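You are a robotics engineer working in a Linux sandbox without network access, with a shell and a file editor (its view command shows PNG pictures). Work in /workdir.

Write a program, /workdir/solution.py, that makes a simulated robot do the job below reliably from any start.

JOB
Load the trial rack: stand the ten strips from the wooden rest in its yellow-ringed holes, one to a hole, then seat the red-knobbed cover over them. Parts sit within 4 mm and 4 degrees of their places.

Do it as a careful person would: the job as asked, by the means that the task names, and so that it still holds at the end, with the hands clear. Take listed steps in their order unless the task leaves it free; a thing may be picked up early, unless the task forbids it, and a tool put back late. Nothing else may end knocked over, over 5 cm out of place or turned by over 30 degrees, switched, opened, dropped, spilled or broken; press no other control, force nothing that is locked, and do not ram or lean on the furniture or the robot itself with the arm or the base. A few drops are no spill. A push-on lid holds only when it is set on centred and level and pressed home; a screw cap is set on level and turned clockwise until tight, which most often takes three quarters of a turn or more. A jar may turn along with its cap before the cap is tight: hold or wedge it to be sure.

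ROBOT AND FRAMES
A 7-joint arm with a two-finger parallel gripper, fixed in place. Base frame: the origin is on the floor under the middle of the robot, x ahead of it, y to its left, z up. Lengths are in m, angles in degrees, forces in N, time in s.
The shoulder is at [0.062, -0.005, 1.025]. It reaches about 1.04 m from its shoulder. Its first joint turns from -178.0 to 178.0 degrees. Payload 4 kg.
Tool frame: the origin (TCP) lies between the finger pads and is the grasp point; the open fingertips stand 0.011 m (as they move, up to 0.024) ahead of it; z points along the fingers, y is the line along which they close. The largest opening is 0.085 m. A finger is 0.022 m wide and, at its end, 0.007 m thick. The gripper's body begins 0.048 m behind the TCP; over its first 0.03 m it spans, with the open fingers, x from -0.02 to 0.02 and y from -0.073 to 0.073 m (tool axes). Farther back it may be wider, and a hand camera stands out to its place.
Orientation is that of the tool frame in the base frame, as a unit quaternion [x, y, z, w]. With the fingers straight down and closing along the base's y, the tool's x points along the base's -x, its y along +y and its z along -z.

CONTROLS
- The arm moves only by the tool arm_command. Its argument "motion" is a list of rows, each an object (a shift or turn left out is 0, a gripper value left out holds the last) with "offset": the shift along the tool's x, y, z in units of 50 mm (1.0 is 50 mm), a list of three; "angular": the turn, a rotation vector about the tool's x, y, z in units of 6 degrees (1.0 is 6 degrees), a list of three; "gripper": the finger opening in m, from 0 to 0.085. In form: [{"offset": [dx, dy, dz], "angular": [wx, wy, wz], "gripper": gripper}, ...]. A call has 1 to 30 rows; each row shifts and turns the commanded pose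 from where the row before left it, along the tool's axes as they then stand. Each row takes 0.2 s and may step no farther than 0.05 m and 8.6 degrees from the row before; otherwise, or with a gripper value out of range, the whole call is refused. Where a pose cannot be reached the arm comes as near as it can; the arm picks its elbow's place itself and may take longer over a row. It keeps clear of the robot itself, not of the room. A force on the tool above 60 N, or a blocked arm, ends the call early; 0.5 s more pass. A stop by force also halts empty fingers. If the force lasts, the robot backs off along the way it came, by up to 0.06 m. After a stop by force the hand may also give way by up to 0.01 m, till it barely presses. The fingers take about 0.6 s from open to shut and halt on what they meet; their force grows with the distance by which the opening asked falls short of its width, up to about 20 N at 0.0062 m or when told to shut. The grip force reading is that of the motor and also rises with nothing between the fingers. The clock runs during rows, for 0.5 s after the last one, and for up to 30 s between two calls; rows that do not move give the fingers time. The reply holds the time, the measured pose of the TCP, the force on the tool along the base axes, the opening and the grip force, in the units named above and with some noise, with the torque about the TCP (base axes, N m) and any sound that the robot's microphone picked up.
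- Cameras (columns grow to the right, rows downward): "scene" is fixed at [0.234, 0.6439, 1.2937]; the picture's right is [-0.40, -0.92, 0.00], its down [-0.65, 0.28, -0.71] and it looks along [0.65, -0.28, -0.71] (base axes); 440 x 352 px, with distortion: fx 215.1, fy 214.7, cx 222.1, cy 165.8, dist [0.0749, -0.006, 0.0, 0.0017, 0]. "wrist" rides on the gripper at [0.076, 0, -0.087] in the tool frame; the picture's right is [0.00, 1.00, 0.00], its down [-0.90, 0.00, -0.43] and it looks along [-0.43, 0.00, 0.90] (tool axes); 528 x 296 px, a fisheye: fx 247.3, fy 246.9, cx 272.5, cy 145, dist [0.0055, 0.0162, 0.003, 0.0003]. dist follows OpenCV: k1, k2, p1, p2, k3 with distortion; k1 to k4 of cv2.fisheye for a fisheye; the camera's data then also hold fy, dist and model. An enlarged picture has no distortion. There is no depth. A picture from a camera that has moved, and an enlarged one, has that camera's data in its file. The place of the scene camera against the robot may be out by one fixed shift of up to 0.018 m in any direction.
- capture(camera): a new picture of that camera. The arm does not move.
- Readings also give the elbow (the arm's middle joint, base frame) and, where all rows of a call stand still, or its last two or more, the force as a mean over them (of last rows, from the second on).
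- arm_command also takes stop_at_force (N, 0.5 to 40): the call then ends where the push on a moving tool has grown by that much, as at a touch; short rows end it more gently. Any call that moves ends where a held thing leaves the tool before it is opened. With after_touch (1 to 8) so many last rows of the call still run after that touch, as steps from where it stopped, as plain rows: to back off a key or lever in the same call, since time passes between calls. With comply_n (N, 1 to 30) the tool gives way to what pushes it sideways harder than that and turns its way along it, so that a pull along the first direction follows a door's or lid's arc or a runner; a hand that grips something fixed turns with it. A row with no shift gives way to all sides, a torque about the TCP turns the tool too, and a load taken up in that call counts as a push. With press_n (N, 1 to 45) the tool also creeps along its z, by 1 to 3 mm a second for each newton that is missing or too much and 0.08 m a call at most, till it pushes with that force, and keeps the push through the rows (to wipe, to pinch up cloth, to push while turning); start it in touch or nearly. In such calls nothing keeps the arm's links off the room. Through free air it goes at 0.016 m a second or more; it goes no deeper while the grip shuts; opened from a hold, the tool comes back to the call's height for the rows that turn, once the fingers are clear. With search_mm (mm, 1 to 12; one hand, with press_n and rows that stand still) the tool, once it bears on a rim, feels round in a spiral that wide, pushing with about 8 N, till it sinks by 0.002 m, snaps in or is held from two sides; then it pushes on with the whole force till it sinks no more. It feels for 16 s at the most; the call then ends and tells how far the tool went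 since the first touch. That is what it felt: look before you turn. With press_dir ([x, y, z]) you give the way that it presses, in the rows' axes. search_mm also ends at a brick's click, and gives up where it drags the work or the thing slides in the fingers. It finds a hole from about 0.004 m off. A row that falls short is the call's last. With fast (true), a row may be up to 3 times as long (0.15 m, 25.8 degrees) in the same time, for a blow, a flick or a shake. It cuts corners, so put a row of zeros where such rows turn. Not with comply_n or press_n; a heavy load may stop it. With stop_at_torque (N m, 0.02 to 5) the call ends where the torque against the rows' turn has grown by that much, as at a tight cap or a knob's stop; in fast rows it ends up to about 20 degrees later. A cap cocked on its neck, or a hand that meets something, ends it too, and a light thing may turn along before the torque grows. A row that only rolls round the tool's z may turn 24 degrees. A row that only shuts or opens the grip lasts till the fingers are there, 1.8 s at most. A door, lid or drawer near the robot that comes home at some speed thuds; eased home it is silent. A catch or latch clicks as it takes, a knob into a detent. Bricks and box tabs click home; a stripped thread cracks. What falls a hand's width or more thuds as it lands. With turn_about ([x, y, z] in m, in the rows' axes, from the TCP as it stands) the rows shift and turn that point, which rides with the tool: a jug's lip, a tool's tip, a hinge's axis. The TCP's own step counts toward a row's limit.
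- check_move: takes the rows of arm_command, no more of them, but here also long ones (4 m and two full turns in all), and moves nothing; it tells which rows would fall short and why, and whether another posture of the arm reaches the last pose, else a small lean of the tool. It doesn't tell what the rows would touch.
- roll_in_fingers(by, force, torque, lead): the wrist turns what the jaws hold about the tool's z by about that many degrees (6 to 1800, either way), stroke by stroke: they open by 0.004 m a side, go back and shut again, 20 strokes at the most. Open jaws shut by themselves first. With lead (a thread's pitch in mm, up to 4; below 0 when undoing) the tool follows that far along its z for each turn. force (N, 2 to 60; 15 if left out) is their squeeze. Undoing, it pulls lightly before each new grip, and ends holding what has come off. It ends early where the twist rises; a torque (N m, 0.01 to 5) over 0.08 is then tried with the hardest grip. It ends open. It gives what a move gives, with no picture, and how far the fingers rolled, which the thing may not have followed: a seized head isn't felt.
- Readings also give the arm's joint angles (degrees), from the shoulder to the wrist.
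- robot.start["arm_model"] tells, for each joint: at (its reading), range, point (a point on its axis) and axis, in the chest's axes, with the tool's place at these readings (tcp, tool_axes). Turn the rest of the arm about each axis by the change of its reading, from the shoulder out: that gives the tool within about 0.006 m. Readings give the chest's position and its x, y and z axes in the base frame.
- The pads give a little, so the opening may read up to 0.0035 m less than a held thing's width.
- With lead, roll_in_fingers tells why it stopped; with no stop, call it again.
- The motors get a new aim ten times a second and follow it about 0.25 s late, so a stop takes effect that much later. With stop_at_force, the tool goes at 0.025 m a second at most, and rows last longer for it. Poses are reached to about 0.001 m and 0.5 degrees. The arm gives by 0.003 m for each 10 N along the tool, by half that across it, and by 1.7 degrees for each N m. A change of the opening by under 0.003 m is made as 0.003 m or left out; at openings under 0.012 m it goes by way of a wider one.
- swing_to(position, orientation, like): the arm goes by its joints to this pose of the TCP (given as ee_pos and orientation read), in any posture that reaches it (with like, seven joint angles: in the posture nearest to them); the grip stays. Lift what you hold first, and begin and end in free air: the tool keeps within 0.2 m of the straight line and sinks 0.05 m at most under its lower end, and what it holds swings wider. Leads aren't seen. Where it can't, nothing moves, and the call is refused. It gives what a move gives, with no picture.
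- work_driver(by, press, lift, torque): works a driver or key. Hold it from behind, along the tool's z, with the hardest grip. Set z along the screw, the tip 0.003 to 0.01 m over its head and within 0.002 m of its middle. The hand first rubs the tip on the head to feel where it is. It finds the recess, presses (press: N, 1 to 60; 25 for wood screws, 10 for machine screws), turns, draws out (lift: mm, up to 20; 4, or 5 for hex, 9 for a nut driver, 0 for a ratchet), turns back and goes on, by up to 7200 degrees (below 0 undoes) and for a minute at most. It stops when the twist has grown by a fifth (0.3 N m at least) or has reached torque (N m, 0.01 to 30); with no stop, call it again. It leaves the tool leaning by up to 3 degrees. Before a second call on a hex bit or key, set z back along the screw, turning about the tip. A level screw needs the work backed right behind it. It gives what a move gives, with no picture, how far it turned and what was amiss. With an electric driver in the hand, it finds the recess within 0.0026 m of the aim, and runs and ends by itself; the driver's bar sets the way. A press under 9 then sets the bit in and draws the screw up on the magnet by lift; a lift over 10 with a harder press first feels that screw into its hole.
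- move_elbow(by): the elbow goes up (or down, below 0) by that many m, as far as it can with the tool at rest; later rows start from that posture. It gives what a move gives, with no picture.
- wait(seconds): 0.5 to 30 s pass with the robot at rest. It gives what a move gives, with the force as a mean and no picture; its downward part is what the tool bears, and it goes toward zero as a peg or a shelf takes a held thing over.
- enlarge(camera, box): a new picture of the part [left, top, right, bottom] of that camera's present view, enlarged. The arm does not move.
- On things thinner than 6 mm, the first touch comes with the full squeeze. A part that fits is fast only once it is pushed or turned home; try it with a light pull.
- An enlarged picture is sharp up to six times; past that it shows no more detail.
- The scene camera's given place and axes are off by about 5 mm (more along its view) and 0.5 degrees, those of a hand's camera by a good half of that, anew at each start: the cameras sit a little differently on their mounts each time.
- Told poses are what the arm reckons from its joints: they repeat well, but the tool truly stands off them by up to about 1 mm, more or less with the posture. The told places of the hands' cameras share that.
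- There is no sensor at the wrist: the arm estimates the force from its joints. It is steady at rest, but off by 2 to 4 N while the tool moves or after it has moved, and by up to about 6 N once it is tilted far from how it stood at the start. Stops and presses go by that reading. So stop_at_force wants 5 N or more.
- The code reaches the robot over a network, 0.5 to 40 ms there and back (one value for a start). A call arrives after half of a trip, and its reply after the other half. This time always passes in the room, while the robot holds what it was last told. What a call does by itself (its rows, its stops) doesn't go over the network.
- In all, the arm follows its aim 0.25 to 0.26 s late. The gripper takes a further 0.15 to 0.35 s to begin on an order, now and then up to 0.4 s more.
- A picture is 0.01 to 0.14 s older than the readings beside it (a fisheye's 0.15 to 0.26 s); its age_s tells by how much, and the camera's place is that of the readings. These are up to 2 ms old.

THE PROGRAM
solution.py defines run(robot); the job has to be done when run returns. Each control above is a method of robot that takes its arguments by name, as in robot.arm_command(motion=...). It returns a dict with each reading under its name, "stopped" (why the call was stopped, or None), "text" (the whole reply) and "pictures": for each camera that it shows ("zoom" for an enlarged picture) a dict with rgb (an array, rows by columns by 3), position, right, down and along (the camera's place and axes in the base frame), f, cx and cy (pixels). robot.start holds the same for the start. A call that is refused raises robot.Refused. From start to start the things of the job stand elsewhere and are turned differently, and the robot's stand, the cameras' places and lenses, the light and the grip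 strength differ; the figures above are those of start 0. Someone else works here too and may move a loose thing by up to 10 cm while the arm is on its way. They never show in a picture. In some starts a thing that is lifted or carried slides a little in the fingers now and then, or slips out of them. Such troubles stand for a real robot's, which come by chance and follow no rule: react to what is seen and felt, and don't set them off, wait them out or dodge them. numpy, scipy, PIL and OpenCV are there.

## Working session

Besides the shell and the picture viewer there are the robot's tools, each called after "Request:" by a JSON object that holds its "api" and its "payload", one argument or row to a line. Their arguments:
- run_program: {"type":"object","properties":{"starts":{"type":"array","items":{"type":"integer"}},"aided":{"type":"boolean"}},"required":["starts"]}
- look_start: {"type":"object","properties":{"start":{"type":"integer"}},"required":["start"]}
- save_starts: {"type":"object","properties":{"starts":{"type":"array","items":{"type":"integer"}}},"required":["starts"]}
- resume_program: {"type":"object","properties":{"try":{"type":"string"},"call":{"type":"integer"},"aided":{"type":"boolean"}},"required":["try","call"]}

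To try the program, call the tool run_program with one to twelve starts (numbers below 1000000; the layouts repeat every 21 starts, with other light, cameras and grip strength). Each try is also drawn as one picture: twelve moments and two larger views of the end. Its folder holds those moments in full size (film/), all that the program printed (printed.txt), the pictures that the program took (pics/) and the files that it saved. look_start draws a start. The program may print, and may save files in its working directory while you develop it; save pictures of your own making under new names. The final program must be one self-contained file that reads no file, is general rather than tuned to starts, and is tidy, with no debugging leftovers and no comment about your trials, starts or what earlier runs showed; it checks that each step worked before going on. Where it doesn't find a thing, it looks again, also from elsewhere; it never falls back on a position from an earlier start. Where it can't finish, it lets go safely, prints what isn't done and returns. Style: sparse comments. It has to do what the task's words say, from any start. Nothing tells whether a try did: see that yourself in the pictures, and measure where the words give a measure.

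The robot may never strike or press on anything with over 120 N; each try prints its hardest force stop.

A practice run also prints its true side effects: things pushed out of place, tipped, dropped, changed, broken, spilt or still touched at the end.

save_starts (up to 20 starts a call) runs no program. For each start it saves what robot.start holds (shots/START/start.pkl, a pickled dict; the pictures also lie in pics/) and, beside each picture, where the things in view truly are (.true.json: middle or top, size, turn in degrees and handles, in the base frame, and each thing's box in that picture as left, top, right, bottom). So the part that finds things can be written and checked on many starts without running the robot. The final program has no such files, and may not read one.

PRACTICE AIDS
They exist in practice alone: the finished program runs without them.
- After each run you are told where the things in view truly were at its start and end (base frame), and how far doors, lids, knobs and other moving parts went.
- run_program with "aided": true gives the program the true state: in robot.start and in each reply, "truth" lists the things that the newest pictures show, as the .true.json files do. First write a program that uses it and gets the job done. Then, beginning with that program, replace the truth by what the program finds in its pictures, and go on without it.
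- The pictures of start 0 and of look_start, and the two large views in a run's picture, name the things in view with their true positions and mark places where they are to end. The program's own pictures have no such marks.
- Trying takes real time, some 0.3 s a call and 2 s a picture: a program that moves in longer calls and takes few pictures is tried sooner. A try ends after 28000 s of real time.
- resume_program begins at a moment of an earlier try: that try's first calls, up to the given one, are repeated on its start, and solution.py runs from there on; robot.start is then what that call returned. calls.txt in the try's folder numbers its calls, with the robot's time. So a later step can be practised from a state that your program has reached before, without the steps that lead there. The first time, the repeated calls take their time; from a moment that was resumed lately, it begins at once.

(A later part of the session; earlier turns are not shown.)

```bash
cd /workdir && ls && cat src/a_core.py && cat src/d_collect.py
```

```text
kin.py
lib0.py
m1.png
m2.png
mont.py
pics
runs
shots
solution.py
src
start0
t1.py
t2.py
t3.py
t4.py
t5.py
"""Stand ten strips in the ringed holes of the trial rack, then seat the cover."""
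import cv2
import numpy as np
from scipy import ndimage
from scipy.optimize import least_squares
from scipy.spatial.transform import Rotation

MM = 0.001
UP = np.array([0.0, 0.0, 1.0])

# The hand, in tool axes.
LENS = np.array([0.0768, 0.0, -0.087])
SIGHT = np.array([-0.43, 0.0, 0.903])
PAD_HEEL = np.array([-0.011, 0.0, 0.024])
PAD_TOE = np.array([0.011, 0.0, 0.024])
CAMERA_CORNER = np.array([0.092, 0.0, -0.080])
WRIST_TO_TCP = 0.31
UPPER_ARM, FOREARM = 0.421, 0.314


class Trouble(Exception):
    """A step that cannot be completed."""


def unit(v):
    return v / np.linalg.norm(v, axis=-1, keepdims=True)


def level(heading):
    return np.array([np.cos(np.radians(heading)), np.sin(np.radians(heading)), 0.0])


def heading_of(v):
    return np.degrees(np.arctan2(v[1], v[0]))


def wrap(angle, period=360):
    return (angle + period / 2) % period - period / 2


def spin(heading):
    return Rotation.from_euler('z', heading, degrees=True).as_matrix()


def attitude(heading, lean):
    """Tool axes with the camera toward heading; a positive lean points the fingers that way."""
    return Rotation.from_euler('ZY', [heading, -lean], degrees=True).as_matrix() @ np.diag([1.0, -1, -1])


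def angle_between(a, b):
    return np.degrees(Rotation.from_matrix(a.T @ b).magnitude())


class Kinematics:
    """The arm's model, for choosing reachable poses and their postures."""

    def __init__(self, start):
        model = start['arm_model']
        axes, origin = np.array(start['chest axes']).T, np.array(start['chest position'])
        self.zero = np.radians(model['at'])
        self.low, self.high = np.radians(model['range']).T
        self.points = np.array(model['point']) @ axes.T + origin
        self.axes = unit(np.array(model['axis']) @ axes.T)
        self.tcp = axes @ model['tcp'] + origin
        self.tool = Rotation.from_matrix(axes @ np.array(model['tool_axes']).T).as_matrix()
        self.shoulder = np.r_[self.points[0, :2], self.points[1, 2]]

    def forward(self, q):
        n = len(q)
        rot, shift = np.tile(np.eye(3), (n, 1, 1)), np.zeros((n, 3))
        points, axes = np.empty((n, 7, 3)), np.empty((n, 7, 3))
        for j in range(7):
            points[:, j], axes[:, j] = rot @ self.points[j] + shift, rot @ self.axes[j]
            rot = rot @ Rotation.from_rotvec(np.outer(q[:, j] - self.zero[j], self.axes[j])).as_matrix()
            shift = points[:, j] - rot @ self.points[j]
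        return rot @ self.tcp + shift, rot @ self.tool, points, axes

    def _descend(self, p, R, q):
        for k in range(36):
            pos, rot, points, axes = self.forward(q)
            error = np.hstack([p - pos, 0.3 * Rotation.from_matrix(R @ rot.transpose(0, 2, 1)).as_rotvec()])
            J = np.concatenate([np.cross(axes, pos[:, None] - points), 0.3 * axes], 2).transpose(0, 2, 1)
            inverse = J.transpose(0, 2, 1) @ np.linalg.inv(J @ J.transpose(0, 2, 1) + 2e-4 * np.eye(6))
            step = (inverse @ error[..., None])[..., 0]
            if k < 28:
                pull = np.exp((self.low - q) / 0.25) - np.exp((q - self.high) / 0.25)
                pull[:, 2] -= 0.3 * q[:, 2]
                step += pull - (inverse @ J @ pull[..., None])[..., 0]
            step *= np.minimum(1, 0.4 / (np.abs(step).max(1, keepdims=True) + 1e-9))
            q = np.clip(q + step, self.low, self.high)
        miss = np.linalg.norm(error, axis=1)
        margin = np.degrees(np.minimum(q - self.low, self.high - q)).min(1)
        return np.degrees(q), np.where(miss < 2 * MM, margin, -miss / MM)

    def solve(self, poses):
        """Elbow-up joint angles for each pose, and their margin to the limits (negative: out of reach)."""
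        p, R = (np.array(part) for part in zip(*poses))
        wrist = p - WRIST_TO_TCP * R[:, :, 2] - self.shoulder
        far = np.linalg.norm(wrist, axis=1)
        d = np.clip(far, 0.25, 0.73)
        q = np.zeros((len(p), 7))
        q[:, 0] = np.arctan2(wrist[:, 1], wrist[:, 0])
        q[:, 1] = np.arccos(wrist[:, 2] / far) - np.arccos((d**2 + UPPER_ARM**2 - FOREARM**2) / (2 * UPPER_ARM * d))
        q[:, 3] = np.arccos((d**2 - UPPER_ARM**2 - FOREARM**2) / (2 * UPPER_ARM * FOREARM))
        trials = []
        for bend in (1.0, -0.7):
            q[:, 5] = bend
            trials.append(self._descend(p, R, q))
        (q1, m1), (q2, m2) = trials
        second = (m2 > m1 + 3) | ((m2 > m1 - 3) & (np.abs(q2[:, 4]) < np.abs(q1[:, 4])))
        return np.where(second[:, None], q2, q1), np.where(second, m2, m1)

    def margin(self, poses):
        return self.solve(poses)[1]

    def bearing(self, point):
        return heading_of(point - self.shoulder)


class Arm:
    """Moves in base coordinates; p and R follow the pose that the robot was last told."""

    def __init__(self, robot):
        self.robot = robot
        self.kinematics = Kinematics(robot.start)
        self.reading = robot.start
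        self.p, self.R = self.pose

    @property
    def pose(self):
        return np.array(self.reading['ee_pos']), Rotation.from_quat(self.reading['orientation']).as_matrix()

    @property
    def gap(self):
        return self.reading['finger_gap']

    def _rows(self, p, R, step, turn):
        shift = p - self.p
        rotation = Rotation.from_matrix(self.R.T @ R).as_rotvec()
        n = int(max(1, np.ceil(np.linalg.norm(shift) / step), np.ceil(np.degrees(np.linalg.norm(rotation)) / turn)))
        axes = [self.R @ Rotation.from_rotvec(rotation * i / n).as_matrix() for i in range(n)]
        return [{'offset': (a.T @ shift / n / 0.05).tolist(), 'angular': (np.degrees(rotation) / n / 6).tolist()}
                for a in axes]

    def _send(self, rows, **options):
        for i in range(0, len(rows), 30):
            self.reading = self.robot.arm_command(motion=rows[i:i + 30], **options)
            if self.reading['stopped'] or 'out of reach' in self.reading['text']:
                self.p, self.R = self.pose
                return False
        return True

    def _arrived(self):
        p, R = self.pose
        return np.linalg.norm(p - self.p) < 2.5 * MM and angle_between(R, self.R) < 1.2

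    def move(self, p, R=None, step=0.035, turn=7, grip=None):
        """Straight line through free air. Tells whether the tool got there."""
        R = self.R if R is None else R
        for _ in range(2):
            rows = self._rows(p, R, step, turn) + [{}]
            if grip is not None:
                rows[0]['gripper'] = grip
            if not self._send(rows):
                return False
            self.p, self.R = p, R
            if self._arrived():
                return True
            self.p, self.R = self.pose
        return False

    def feel(self, p, force, step=0.005):
        """Slow straight line that ends early at a touch. Tells whether it ran to its end."""
        rows = self._rows(p, self.R, max(step, np.linalg.norm(p - self.p) / 28), 7)
        if not self._send(rows, stop_at_force=force):
            return False
        self.p = p
        return True

    def rise_to(self, z, **options):
        if self.p[2] >= z - MM:
            return True
        return self.move(np.r_[self.p[:2], z], **options)

    def grip(self, gap):
        self._send([{'gripper': gap}])

    def swing(self, p, R):
        q, _ = self.kinematics.solve([(p, R)])
        try:
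            self.reading = self.robot.swing_to(position=p.tolist(), like=q[0].tolist(),
                                               orientation=Rotation.from_matrix(R).as_quat().tolist())
        except self.robot.Refused:
            return self.move(p, R)
        self.p, self.R = p, R
        if self.reading['stopped'] or not self._arrived():
            self.p, self.R = self.pose
            return self.move(p, R)
        return True

    def travel(self, p, R, height, grip=None):
        """Up to that height, across by the joints, and straight down."""
        self.rise_to(height)
        above = np.r_[p[:2], max(p[2], height)]
        return self.swing(above, R) and self.move(p, R, grip=grip)


class View:
    """A picture and its camera; mount is the wrist camera's shift and turn from its told place."""

    def __init__(self, picture, mount=np.zeros(6)):
        self.picture = picture
        self.rgb = np.asarray(picture['rgb'], np.float32)
        axes = np.column_stack([picture[k] for k in ('right', 'down', 'along')])
        self.origin = picture['position'] + axes @ mount[:3]
        self.axes = axes @ Rotation.from_rotvec(mount[3:]).as_matrix()

    def project(self, points):
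        return project(self.picture, (points - self.origin) @ self.axes)

    def sample(self, image, points):
        """Values of an image of this view at 3-d points; nan where they are out of sight."""
        u, v = np.moveaxis(self.project(points), -1, 0)
        if image.ndim == 3:
            return np.stack([self.sample(image[..., c], points) for c in range(image.shape[2])], -1)
        return ndimage.map_coordinates(image, [v, u], order=1, cval=np.nan)


def project(picture, local):
    x, y, z = np.moveaxis(local, -1, 0)
    r = np.hypot(x, y) + 1e-12
    model = picture.get('model')
    if model == 'fisheye':
        t = np.arctan2(r, z)
        scale = t * np.polyval([*picture['dist'][::-1], 1], t**2) / r
    else:
        scale = 1 / np.maximum(z, 1e-6)
        if model:
            scale = scale * np.polyval([*picture['dist'][1::-1], 1], np.minimum(r * scale, 2.5)**2)
    return np.stack([picture['cx'] + picture['f'] * scale * x,
                     picture['cy'] + picture.get('fy', picture['f']) * scale * y], -1)


class Eye:
    """The wrist camera."""

    def __init__(self, arm):
        self.arm = arm
        self.mount = np.zeros(6)
        self.lens = arm.robot.start['pictures']['wrist']
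        p, R = arm.pose
        first = View(self.lens)
        self.offset, self.axes = R.T @ (first.origin - p), R.T @ first.axes

    def wide(self):
        return View(self.arm.robot.capture(camera='wrist')['pictures']['wrist'], self.mount)

    def close(self, points, border=6):
        """An enlarged picture that holds these points."""
        p, R = self.arm.pose
        uv = project(self.lens, ((np.array(points) - p) @ R - self.offset) @ self.axes)
        height, width = self.lens['rgb'].shape[:2]
        half = int(np.clip(np.ptp(uv, axis=0).max() / 2 + border, 44, height // 2))
        u, v = np.clip((uv.min(0) + uv.max(0)) / 2, half, [width - half, height - half]).astype(int).tolist()
        reply = self.arm.robot.enlarge(camera='wrist', box=[u - half, v - half, u + half, v + half])
        return View(reply['pictures']['zoom'], self.mount)


def looking_at(point, heading, lean, distance):
    R = attitude(heading, lean)
    return point - R @ (SIGHT * distance + LENS), R
import pickle
def run(robot):
    arm=Arm(robot); eye=Eye(arm); K=arm.kinematics; n=[0]; last=[None]
    oc,oe=robot.capture,robot.enlarge
    def cap(**k): last[0]=oc(**k); return last[0]
    def enl(**k): last[0]=oe(**k); return last[0]
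    robot.capture,robot.enlarge=cap,enl
    def keep(v,tag,**extra):
        n[0]+=1; T=last[0]['truth']
        pickle.dump(dict(picture=v.picture,truth=T,pose=arm.pose,gap=arm.gap,**extra),open(f'v{n[0]:03d}_{tag}.pkl','wb'))
        if tag in('lifted','over','in','placed'):
            S=[t for t in T if t['name']=='test strip' and (t['tilt']>0 or t['centre'][2]!=0.779) and not (t['centre'][2]==0.789 and t['tilt']==90 and tag!='in')]
            p,R=arm.pose
            log.append(f"{n[0]} {tag} gap {arm.gap} "+str([(np.round(R.T@(t['centre']-p)/MM-extra['mid']/MM,1).tolist(),t['tilt'],t['centre']) for t in S]))
        return T
    log=[]
    def get(T,name): return [t for t in T if t['name']==name]
    T0=robot.start['truth']; rk=get(T0,'trial rack')[0]
    b=K.bearing(np.array(rk['centre']))
    arm.rise_to(1.09)
    arm.swing(K.shoulder*[1,1,0]+0.43*level(b)+1.1*UP,attitude(b,30)); arm.move(arm.p)
    T=keep(eye.wide(),'overview')
    rk=(get(T,'trial rack') or [rk])[0]; cv=(get(T,'trial cover') or get(T0,'trial cover'))[0]
    def hol(rk): 
        c=np.array(rk['centre'])+[0,0,0.025]
        return np.array([c+spin(rk['yaw'])@[0.00325+(i-2)*0.026,r*0.0393,0] for r in (1,0) for i in range(5)])
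    def box(c,h): return [c+[x,y,0] for x in(-h,h) for y in(-h,h)]
    c=np.array(cv['centre'])+[0,0,0.008]; bc=K.bearing(c)
    arm.swing(*looking_at(c,bc,30,0.4)); arm.move(*looking_at(c,bc,30,0.3)); keep(eye.close(box(c,0.11)),'cover')
    arm.rise_to(1.08)
    c=np.array(rk['centre'])+[0,0,0.025]
    arm.travel(*looking_at(c,b,25,0.28),1.08); T=keep(eye.close(box(c,0.11)),'rack')
    rk=get(T,'trial rack')[0]; holes=hol(rk); mid=holes.mean(0)
    for h,l in [(45,20),(-100,-25)]:
        arm.travel(*looking_at(mid,b+h,l,0.22),0.97); keep(eye.close(holes,12),'rings')
    S=get(T,'test strip')+get(T0,'test strip')
    rest=np.mean([t['centre'] for t in S],0)
    arm.travel(*looking_at(rest,K.bearing(rest),25,0.27),0.97); T=keep(eye.close(box(rest,0.11)),'rest')
    S=get(T,'test strip'); S.sort(key=lambda t:np.linalg.norm(t['centre'][:2]-K.shoulder[:2]))
    hd=b-120; holes=sorted(holes,key=lambda p:p@level(hd))
    for s,hole in zip([S[0],S[-1],S[4]],holes):
        sc=np.array(s['centre']); h=s['yaw']; d=level(h)
        def grasp(mu):
            R=attitude(h,mu); x=0.011-0.009/np.tan(np.radians(mu))
            return sc-d*(0.032-x)-0.009*UP-R@PAD_HEEL,R
        mus=[45,42,39,36,33,30]; m=K.margin([grasp(mu) for mu in mus]); mu=mus[np.argmax(m>3)]
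        p,R=grasp(mu); log.append(f'-- mu {mu}')
        ok=arm.travel(p+0.035*UP,R,0.97,grip=0.014)
        T=keep(eye.close([sc-0.04*d,sc+0.04*d]),'hover',strip=s)
        s2=min(get(T,'test strip'),key=lambda t:np.linalg.norm(t['centre']-sc))
        if np.linalg.norm(s2['centre']-sc)>0.002: log.append(f'MOVED {s} {s2} {get(T,"wooden rest")}'); continue
        ok=ok and arm.move(p,step=0.01); arm.grip(0)
        p,R=arm.pose; tip=R.T@(sc+d*0.032-p); ax=R.T@d; ms=tip-0.032*ax
        def ends(): p,R=arm.pose; return [p+R@(tip+0.008*ax),p+R@(tip-0.072*ax)]
        keep(eye.close(ends()),'gripped',mid=ms,ax=ax)
        arm.rise_to(0.97,step=0.025); keep(eye.close(ends()),'lifted',mid=ms,ax=ax)
        R=attitude(hd,mu-90); p=hole-R@tip
        ok=arm.travel(p+0.02*UP,R,0.97) and ok
        T=keep(eye.close(ends()+[hole-0.01*UP]),'over',mid=ms,ax=ax,hole=hole)
        rk2=get(T,'trial rack')
        if rk2 and np.linalg.norm(np.array(rk2[0]['centre'])-rk['centre'])>0.002: log.append(f'MOVED {rk} {rk2}'); break
        st=min(get(T,'test strip'),key=lambda t:np.linalg.norm(t['centre']-arm.p))
        if st['tilt']<86 or np.linalg.norm(st['centre']-(hole+0.052*UP))>0.003: 
            log.append('SLID'); robot.wait(seconds=3); keep(eye.close(ends()+[hole-0.01*UP]),'over',mid=ms,ax=ax,hole=hole)
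            pp,R=grasp(mu); arm.travel(pp+0.02*UP,R,0.97);  keep(eye.close(ends()),'lifted',mid=ms,ax=ax); arm.move(pp+0.004*UP,step=0.01); arm.grip(0.014); continue
        arm.move(p+0.004*UP,step=0.01)
        low=min((p+R@PAD_TOE)[2]-0.8025,(p+R@CAMERA_CORNER)[2]-0.806,0.0425)
        ok=arm.feel(p-low*UP,12) and ok
        arm.grip(0.012); arm.move(arm.p+0.06*UP,step=0.015)
        keep(eye.close([hole-0.01*UP,hole+0.03*UP],20),'placed',mid=ms,hole=hole)
        log.append(f'ok {ok} depth {low:.4f} {arm.reading["joint angles"]}')
    arm.travel(*looking_at(mid,b-110,-15,0.2),0.97); keep(eye.close(holes,14),'check')
    open('log.txt','w').write('\n'.join(log))
```

```bash
cd /workdir && ls runs runs/012_start1 runs/012_start1/* | head -150; cat mont.py; nproc; free -g; python3 -c "import cv2,scipy,numpy;print(cv2.__version__,scipy.__version__,numpy.__version__)"
```

```text
runs/012_start1/calls.txt
runs/012_start1/film.png
runs/012_start1/log.txt
runs/012_start1/printed.txt
runs/012_start1/solution.py
runs/012_start1/v001_overview.pkl
runs/012_start1/v002_cover.pkl
runs/012_start1/v003_rack.pkl
runs/012_start1/v004_rings.pkl
runs/012_start1/v005_rings.pkl
runs/012_start1/v006_rest.pkl
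runs/012_start1/v007_hover.pkl
runs/012_start1/v008_gripped.pkl
runs/012_start1/v009_lifted.pkl
runs/012_start1/v010_over.pkl
runs/012_start1/v011_placed.pkl
runs/012_start1/v012_hover.pkl
runs/012_start1/v013_gripped.pkl
runs/012_start1/v014_lifted.pkl
runs/012_start1/v015_over.pkl
runs/012_start1/v016_placed.pkl
runs/012_start1/v017_hover.pkl
runs/012_start1/v018_gripped.pkl
runs/012_start1/v019_lifted.pkl
runs/012_start1/v020_over.pkl
runs/012_start1/v021_placed.pkl
runs/012_start1/v022_check.pkl

runs:
002_start1
004_start2
005_start12
006_start13
007_start1
008_start22
009_start22
010_start22
011_start22
012_start1
012_start10
012_start12
012_start18
012_start19
012_start7

runs/012_start1:
calls.txt
film
film.png
log.txt
pics
printed.txt
solution.py
v001_overview.pkl
v002_cover.pkl
v003_rack.pkl
v004_rings.pkl
v005_rings.pkl
v006_rest.pkl
v007_hover.pkl
v008_gripped.pkl
v009_lifted.pkl
v010_over.pkl
v011_placed.pkl
v012_hover.pkl
v013_gripped.pkl
v014_lifted.pkl
v015_over.pkl
v016_placed.pkl
v017_hover.pkl
v018_gripped.pkl
v019_lifted.pkl
v020_over.pkl
v021_placed.pkl
v022_check.pkl

runs/012_start1/film:
00_0s.png
01_14s.png
02_22s.png
03_40s.png
04_51s.png
05_57s.png
06_69s.png
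07_76s.png
08_90s.png
09_106s.png
10_112s.png
11_122s.png

runs/012_start1/pics:
000_scene.json
000_scene.png
000_wrist.json
000_wrist.png
005_wrist.json
005_wrist.png
008_zoom.json
008_zoom.png
013_zoom.json
013_zoom.png
018_zoom.json
018_zoom.png
023_zoom.json
023_zoom.png
028_zoom.json
028_zoom.png
033_zoom.json
033_zoom.png
036_zoom.json
036_zoom.png
039_zoom.json
039_zoom.png
044_zoom.json
044_zoom.png
050_zoom.json
050_zoom.png
056_zoom.json
056_zoom.png
059_zoom.json
059_zoom.png
062_zoom.json
062_zoom.png
066_zoom.json
066_zoom.png
072_zoom.json
072_zoom.png
077_zoom.json
077_zoom.png
080_zoom.json
080_zoom.png
083_zoom.json
083_zoom.png
088_zoom.json
088_zoom.png
093_zoom.json
093_zoom.png
098_zoom.json
098_zoom.png
import sys,cv2,numpy as np
out=sys.argv[1]; cols=int(sys.argv[2]); sc=float(sys.argv[3]); fs=sys.argv[4:]
ims=[cv2.imread(f) for f in fs]
h=max(i.shape[0] for i in ims); w=max(i.shape[1] for i in ims)
T=[]
for f,i in zip(fs,ims):
    t=np.zeros((h,w,3),np.uint8); t[:i.shape[0],:i.shape[1]]=i
    t=cv2.resize(t,None,fx=sc,fy=sc,interpolation=cv2.INTER_AREA if sc<1 else cv2.INTER_CUBIC)
    cv2.putText(t,'/'.join(f.split('/')[-3::2])[-28:],(2,12),0,0.42,(0,255,255),1); T.append(t)
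while len(T)%cols: T.append(T[0]*0)
cv2.imwrite(out,np.vstack([np.hstack(T[i:i+cols]) for i in range(0,len(T),cols)]))
2
               total        used        free      shared  buff/cache   available
Mem:               3           0           3           0           0           3
Swap:              0           0           0
4.12.0 1.16.1 2.3.5
```

```bash
cd /workdir && mkdir -p dev && cat > dev/lib.py <<'EOF'
import pickle,glob,sys,cv2,numpy as np
sys.path.insert(0,'/workdir')
def load(f): return pickle.load(open(f,'rb'))
def tile(ims,cols,sc=1,names=None,out='/workdir/m1.png'):
    h=max(i.shape[0] for i in ims); w=max(i.shape[1] for i in ims); T=[]
    for k,i in enumerate(ims):
        i=np.nan_to_num(i)
        if i.ndim==2: i=np.dstack([i]*3)
        t=np.zeros((h,w,3),np.uint8); t[:i.shape[0],:i.shape[1]]=np.clip(i,0,255)
        t=cv2.resize(t,None,fx=sc,fy=sc,interpolation=cv2.INTER_AREA if sc<1 else cv2.INTER_CUBIC)
        if names: cv2.putText(t,str(names[k]),(2,12),0,0.42,(255,255,0),1)
        T.append(t)
    while len(T)%cols: T.append(T[0]*0)
    cv2.imwrite(out,np.vstack([np.hstack(T[i:i+cols]) for i in range(0,len(T),cols)])[...,::-1])
def nm(f): return f.split('/')[-2].split('_')[1][5:]+'/'+f.split('/')[-1][:-4]
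EOF
cat > dev/show.py <<'EOF'
from lib import *
fs=sys.argv[3:]
tile([load(f)['picture']['rgb'] for f in fs],int(sys.argv[1]),float(sys.argv[2]),[nm(f) for f in fs])
EOF
for s in 1 7 10 12 18 19; do echo == $s; cat runs/012_start$s/log.txt; echo; done; python3 dev/show.py 2 1.4 runs/012_start*/v001_overview.pkl
```

```text
== 1
-- mu 45
9 lifted gap 0.0053 [([-0.6, -0.1, -0.7], 0, [0.647, -0.11, 0.955])]
10 over gap 0.0053 [([-1.0, -0.4, -0.6], 90, [0.681, 0.165, 0.853])]
11 placed gap 0.0121 []
ok True depth 0.0425 [-4.5, 46.5, 2.5, 84.5, -60.2, 54.8, -64.4]
-- mu 45
14 lifted gap 0.0053 [([-0.6, 0.3, 0.3], 0, [0.743, -0.18, 0.954])]
15 over gap 0.0053 [([-0.6, -1.0, 0.0], 90, [0.643, 0.157, 0.852])]
16 placed gap 0.0121 []
ok True depth 0.0425 [-10.3, 43.2, -4.7, 92.8, -58.0, 49.7, -61.3]
-- mu 45
19 lifted gap 0.0053 [([0.5, -0.5, 0.3], 0, [0.64, -0.166, 0.955])]
20 over gap 0.0053 [([-0.2, -1.1, 0.1], 90, [0.687, 0.139, 0.852])]
21 placed gap 0.0121 [([47.1, -7.6, 68.5], 34, [0.698, 0.151, 0.81])]
ok False depth 0.0425 [-5.5, 44.2, 5.7, 80.1, -57.4, 61.8, -69.0]
== 7
-- mu 45
9 lifted gap 0.0053 [([1.0, -1.7, -0.6], 5, [0.227, -0.506, 0.956])]
10 over gap 0.0053 [([0.1, 0.4, 1.5], 90, [0.493, -0.414, 0.851])]
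11 placed gap 0.0121 [([74.9, -1.3, 72.2], 93, [0.49, -0.417, 0.789])]
ok False depth 0.0425 [-67.1, 39.0, -1.2, 90.7, -55.8, 55.5, -65.7]
-- mu 45
14 lifted gap 0.0053 [([-320.5, -91.3, -87.9], 93, [0.49, -0.417, 0.789]), ([0.8, -1.4, 0.6], 3, [0.29, -0.645, 0.954])]
15 over gap 0.0053 [([39.5, 22.6, 48.9], 93, [0.49, -0.417, 0.789]), ([-0.0, 0.1, 2.3], 90, [0.49, -0.44, 0.85])]
16 placed gap 0.0121 [([38.5, 23.4, 47.3], 93, [0.49, -0.417, 0.789])]
ok True depth 0.0425 [-69.4, 45.2, -2.2, 87.8, -56.5, 54.0, -62.1]
-- mu 45
19 lifted gap 0.0053 [([1.2, -2.0, -0.1], 3, [0.328, -0.554, 0.955]), ([-247.6, -104.3, -14.6], 93, [0.49, -0.417, 0.789])]
20 over gap 0.0053 [([0.2, -0.4, 1.7], 90, [0.487, -0.467, 0.851]), ([34.6, 47.9, 54.9], 93, [0.49, -0.417, 0.789])]
21 placed gap 0.0121 [([32.3, 47.7, 52.6], 93, [0.49, -0.417, 0.789])]
ok True depth 0.0425 [-70.6, 47.7, -2.1, 82.4, -54.6, 56.6, -64.2]
== 10
-- mu 45
9 lifted gap 0.0053 [([-0.1, -0.2, -0.1], 0, [0.619, -0.19, 0.955])]
10 over gap 0.0053 [([0.8, 1.0, 0.4], 90, [0.726, 0.148, 0.851])]
11 placed gap 0.0121 [([60.0, -28.9, 67.2], 90, [0.757, 0.142, 0.803])]
ok False depth 0.0425 [-8.6, 47.7, -3.0, 72.8, -50.9, 57.5, -77.4]
-- mu 45
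14 lifted gap 0.0053 [([-233.3, -235.7, -19.3], 90, [0.757, 0.142, 0.803]), ([0.1, -0.4, -0.1], 0, [0.767, -0.153, 0.955])]
15 over gap 0.0053 [([21.4, -68.2, 47.5], 90, [0.757, 0.142, 0.803]), ([1.8, 0.7, 0.9], 90, [0.686, 0.15, 0.85])]
16 placed gap 0.0121 [([19.3, -67.2, 46.1], 90, [0.757, 0.143, 0.803])]
ok True depth 0.0425 [-9.0, 46.9, -2.9, 84.2, -56.9, 51.9, -66.5]
-- mu 45
19 lifted gap 0.0053 [([-0.4, 0.6, -0.1], 0, [0.683, -0.098, 0.955]), ([-150.0, -244.5, 64.4], 90, [0.757, 0.143, 0.803])]
20 over gap 0.0053 [([2.3, 1.6, 1.8], 90, [0.724, 0.123, 0.849]), ([13.2, -21.5, 56.2], 90, [0.757, 0.143, 0.803])]
SLID
21 over gap 0.0053 [([2.3, 1.6, 1.8], 90, [0.724, 0.123, 0.849]), ([13.2, -21.5, 56.2], 90, [0.757, 0.143, 0.803])]
22 lifted gap 0.0053 [([1.2, 0.6, 1.1], 0, [0.685, -0.099, 0.799]), ([-40.3, -243.8, -46.6], 90, [0.757, 0.143, 0.803])]
== 12
-- mu 30
9 lifted gap 0.0053 [([-0.0, 0.9, 0.5], 0, [0.497, -0.146, 0.953])]
10 over gap 0.0053 [([-1.0, 1.3, 2.0], 93, [0.59, 0.186, 0.852])]
11 placed gap 0.012 [([87.9, -7.5, 70.7], 137, [0.603, 0.198, 0.78])]
ok False depth 0.0252 [-14.0, 41.5, -4.0, 102.8, -72.9, 61.1, -41.5]
-- mu 45
14 lifted gap 0.0053 [([-229.8, -241.1, 17.0], 137, [0.603, 0.198, 0.78]), ([0.6, -0.3, 0.2], 0, [0.638, -0.084, 0.955])]
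15 over gap 0.0053 [([24.6, -42.1, 77.1], 137, [0.603, 0.198, 0.78]), ([0.7, 0.2, 0.6], 90, [0.552, 0.174, 0.851])]
16 placed gap 0.012 [([23.3, -41.4, 75.1], 137, [0.603, 0.198, 0.78])]
ok True depth 0.0425 [-9.7, 36.4, -3.8, 108.3, -63.8, 48.3, -49.1]
-- mu 42
19 lifted gap 0.0053 [([0.2, -0.2, 0.9], 0, [0.546, -0.044, 0.954]), ([-144.4, -245.8, 105.0], 137, [0.603, 0.198, 0.78])]
20 over gap 0.0053 [([1.0, 0.2, 0.5], 90, [0.596, 0.158, 0.851]), ([26.8, 4.5, 78.0], 137, [0.603, 0.198, 0.78])]
21 placed gap 0.012 [([24.6, 5.1, 76.0], 137, [0.603, 0.198, 0.78])]
ok True depth 0.0425 [-12.4, 41.8, -4.2, 99.6, -62.2, 52.8, -50.5]
== 18
-- mu 33
9 lifted gap 0.0052 [([0.3, 0.8, 0.5], 0, [0.499, -0.049, 0.953])]
10 over gap 0.0052 [([1.0, 0.0, -0.2], 90, [0.688, 0.135, 0.851])]
11 placed gap 0.012 []
ok True depth 0.0316 [-5.4, 52.6, 14.4, 81.0, -75.2, 73.9, -50.5]
-- mu 45
14 lifted gap 0.0052 [([0.1, 0.3, 0.2], 0, [0.618, -0.138, 0.954])]
15 over gap 0.0052 [([0.7, 0.4, 0.2], 90, [0.662, 0.135, 0.851])]
16 placed gap 0.012 []
ok True depth 0.0425 [-11.7, 46.6, -3.5, 84.8, -53.8, 56.2, -62.9]
-- mu 45
19 lifted gap 0.0052 [([-0.4, 0.1, -0.3], 0, [0.516, -0.159, 0.954])]
20 over gap 0.0052 [([0.7, -0.1, 0.1], 90, [0.637, 0.134, 0.851])]
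21 placed gap 0.012 []
ok True depth 0.0425 [-12.4, 44.0, -3.6, 90.5, -55.2, 54.5, -59.8]
== 19
-- mu 33
9 lifted gap 0.0053 [([0.6, 0.2, -0.7], 0, [0.533, -0.059, 0.954])]
10 over gap 0.0053 [([0.8, 0.7, 0.3], 90, [0.686, 0.28, 0.851])]
11 placed gap 0.0121 []
ok True depth 0.0317 [-3.2, 54.7, -7.2, 75.3, -63.1, 59.2, -60.2]
-- mu 45
14 lifted gap 0.0053 [([0.1, -1.4, 0.4], 0, [0.655, 0.036, 0.955])]
15 over gap 0.0053 [([0.5, 0.0, -0.2], 89, [0.723, 0.264, 0.852])]
16 placed gap 0.0121 []
ok True depth 0.0425 [1.8, 56.9, -2.6, 61.2, -48.9, 61.8, -77.6]
-- mu 42
19 lifted gap 0.0053 [([-0.2, 0.5, 0.2], 0, [0.556, 0.051, 0.954])]
20 over gap 0.0053 [([-0.2, 0.5, -0.2], 90, [0.677, 0.256, 0.852])]
21 placed gap 0.0121 []
ok True depth 0.0425 [-1.1, 51.7, -4.5, 75.8, -54.7, 57.2, -66.9]
```

View /workdir/m1.png

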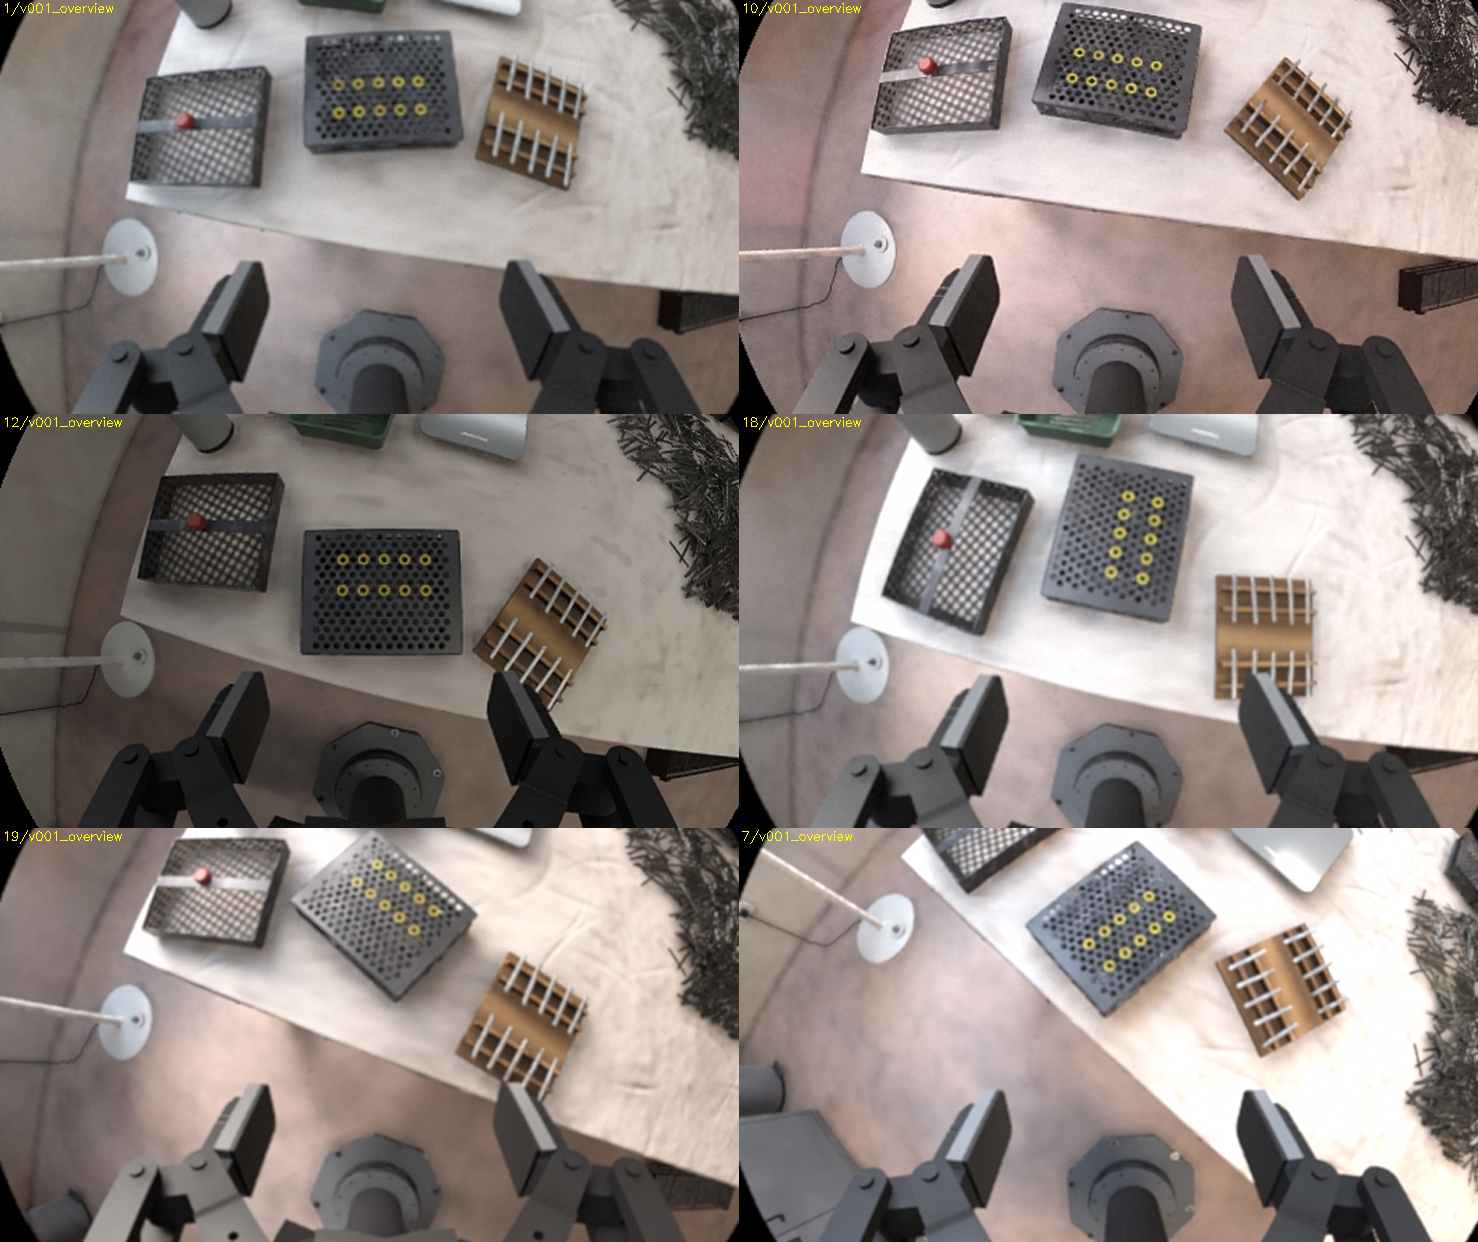

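```bash
cd /workdir && python3 dev/show.py 4 0.72 runs/012_start{1,7,10,12}/v0*_over.pkl
```

```text
(no output)
```

View /workdir/m1.png

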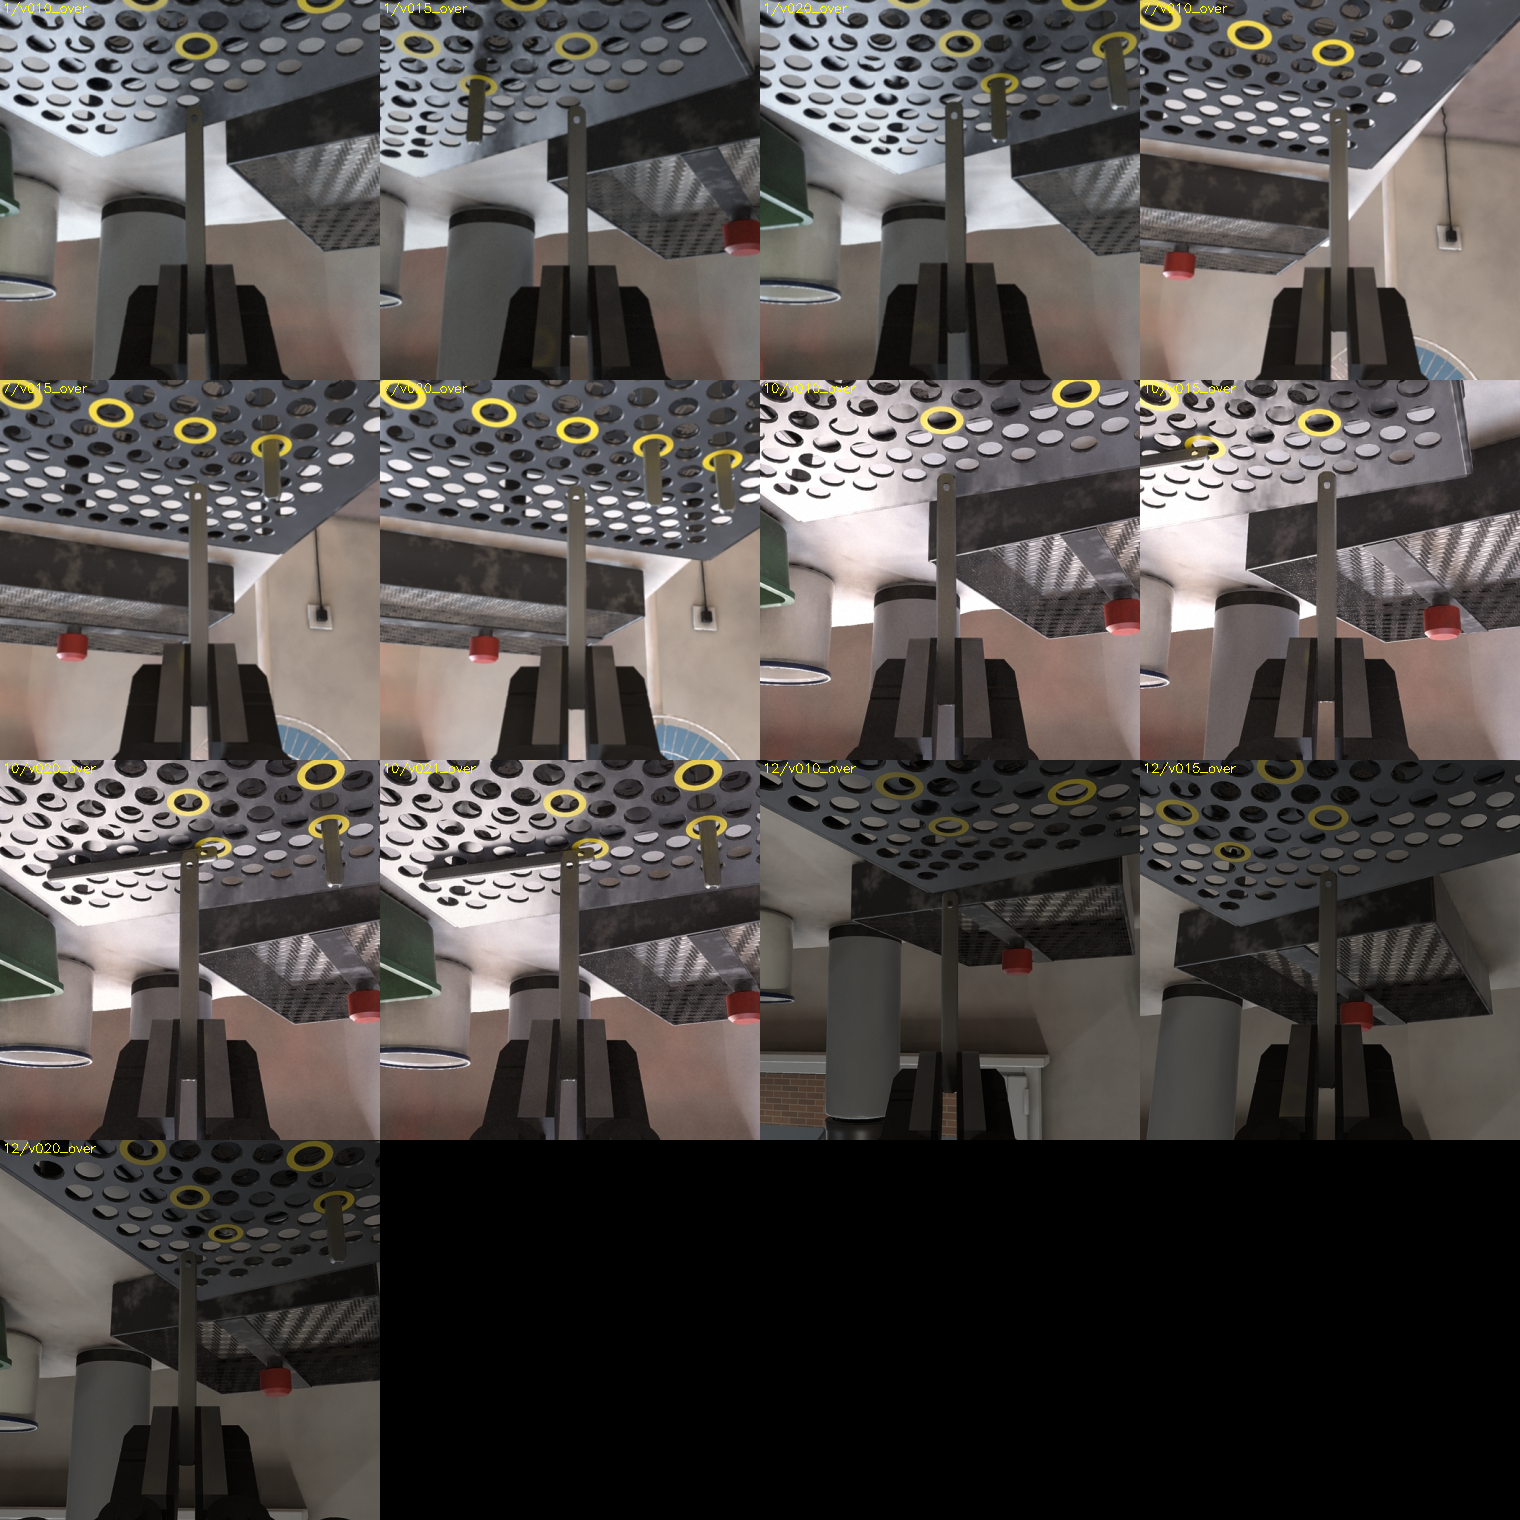

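```bash
cd /workdir && sed -n 40,52p runs/012_start10/calls.txt | cut -c1-400; echo; sed -n 42,52p runs/012_start12/calls.txt | cut -c1-400; echo;  sed -n 86,94p runs/012_start1/calls.txt | cut -c1-400; echo; sed -n 40,52p runs/012_start7/calls.txt | cut -c1-400; cat runs/012_start10/printed.txt | head -20
```

```text
40 66.0 s enlarge
41 67.1 s arm_command
42 71.3 s swing_to
43 73.0 s arm_command
44 73.1 s enlarge
45 74.6 s arm_command
46 75.8 s arm_command
47 75.8 s enlarge
48 78.2 s arm_command
49 78.2 s enlarge
50 83.7 s swing_to
51 85.0 s arm_command
52 85.0 s enlarge

42 73.5 s swing_to
43 75.3 s arm_command
44 75.3 s enlarge
45 76.8 s arm_command
46 78.0 s arm_command
47 78.0 s enlarge
48 80.4 s arm_command
49 80.4 s enlarge
50 88.4 s swing_to
51 89.7 s arm_command
52 89.7 s enlarge


40 72.5 s enlarge
41 73.6 s arm_command
42 79.8 s swing_to
43 81.5 s arm_command
44 81.5 s enlarge
45 83.0 s arm_command
46 84.1 s arm_command
47 84.1 s enlarge
48 86.5 s arm_command
49 86.5 s enlarge
50 92.5 s swing_to
51 93.9 s arm_command
52 93.9 s enlarge
```

```bash
cd /workdir && python3 dev/show.py 4 0.72 runs/012_start{1,7,10,12}/v0*_placed.pkl
```

```text
(no output)
```

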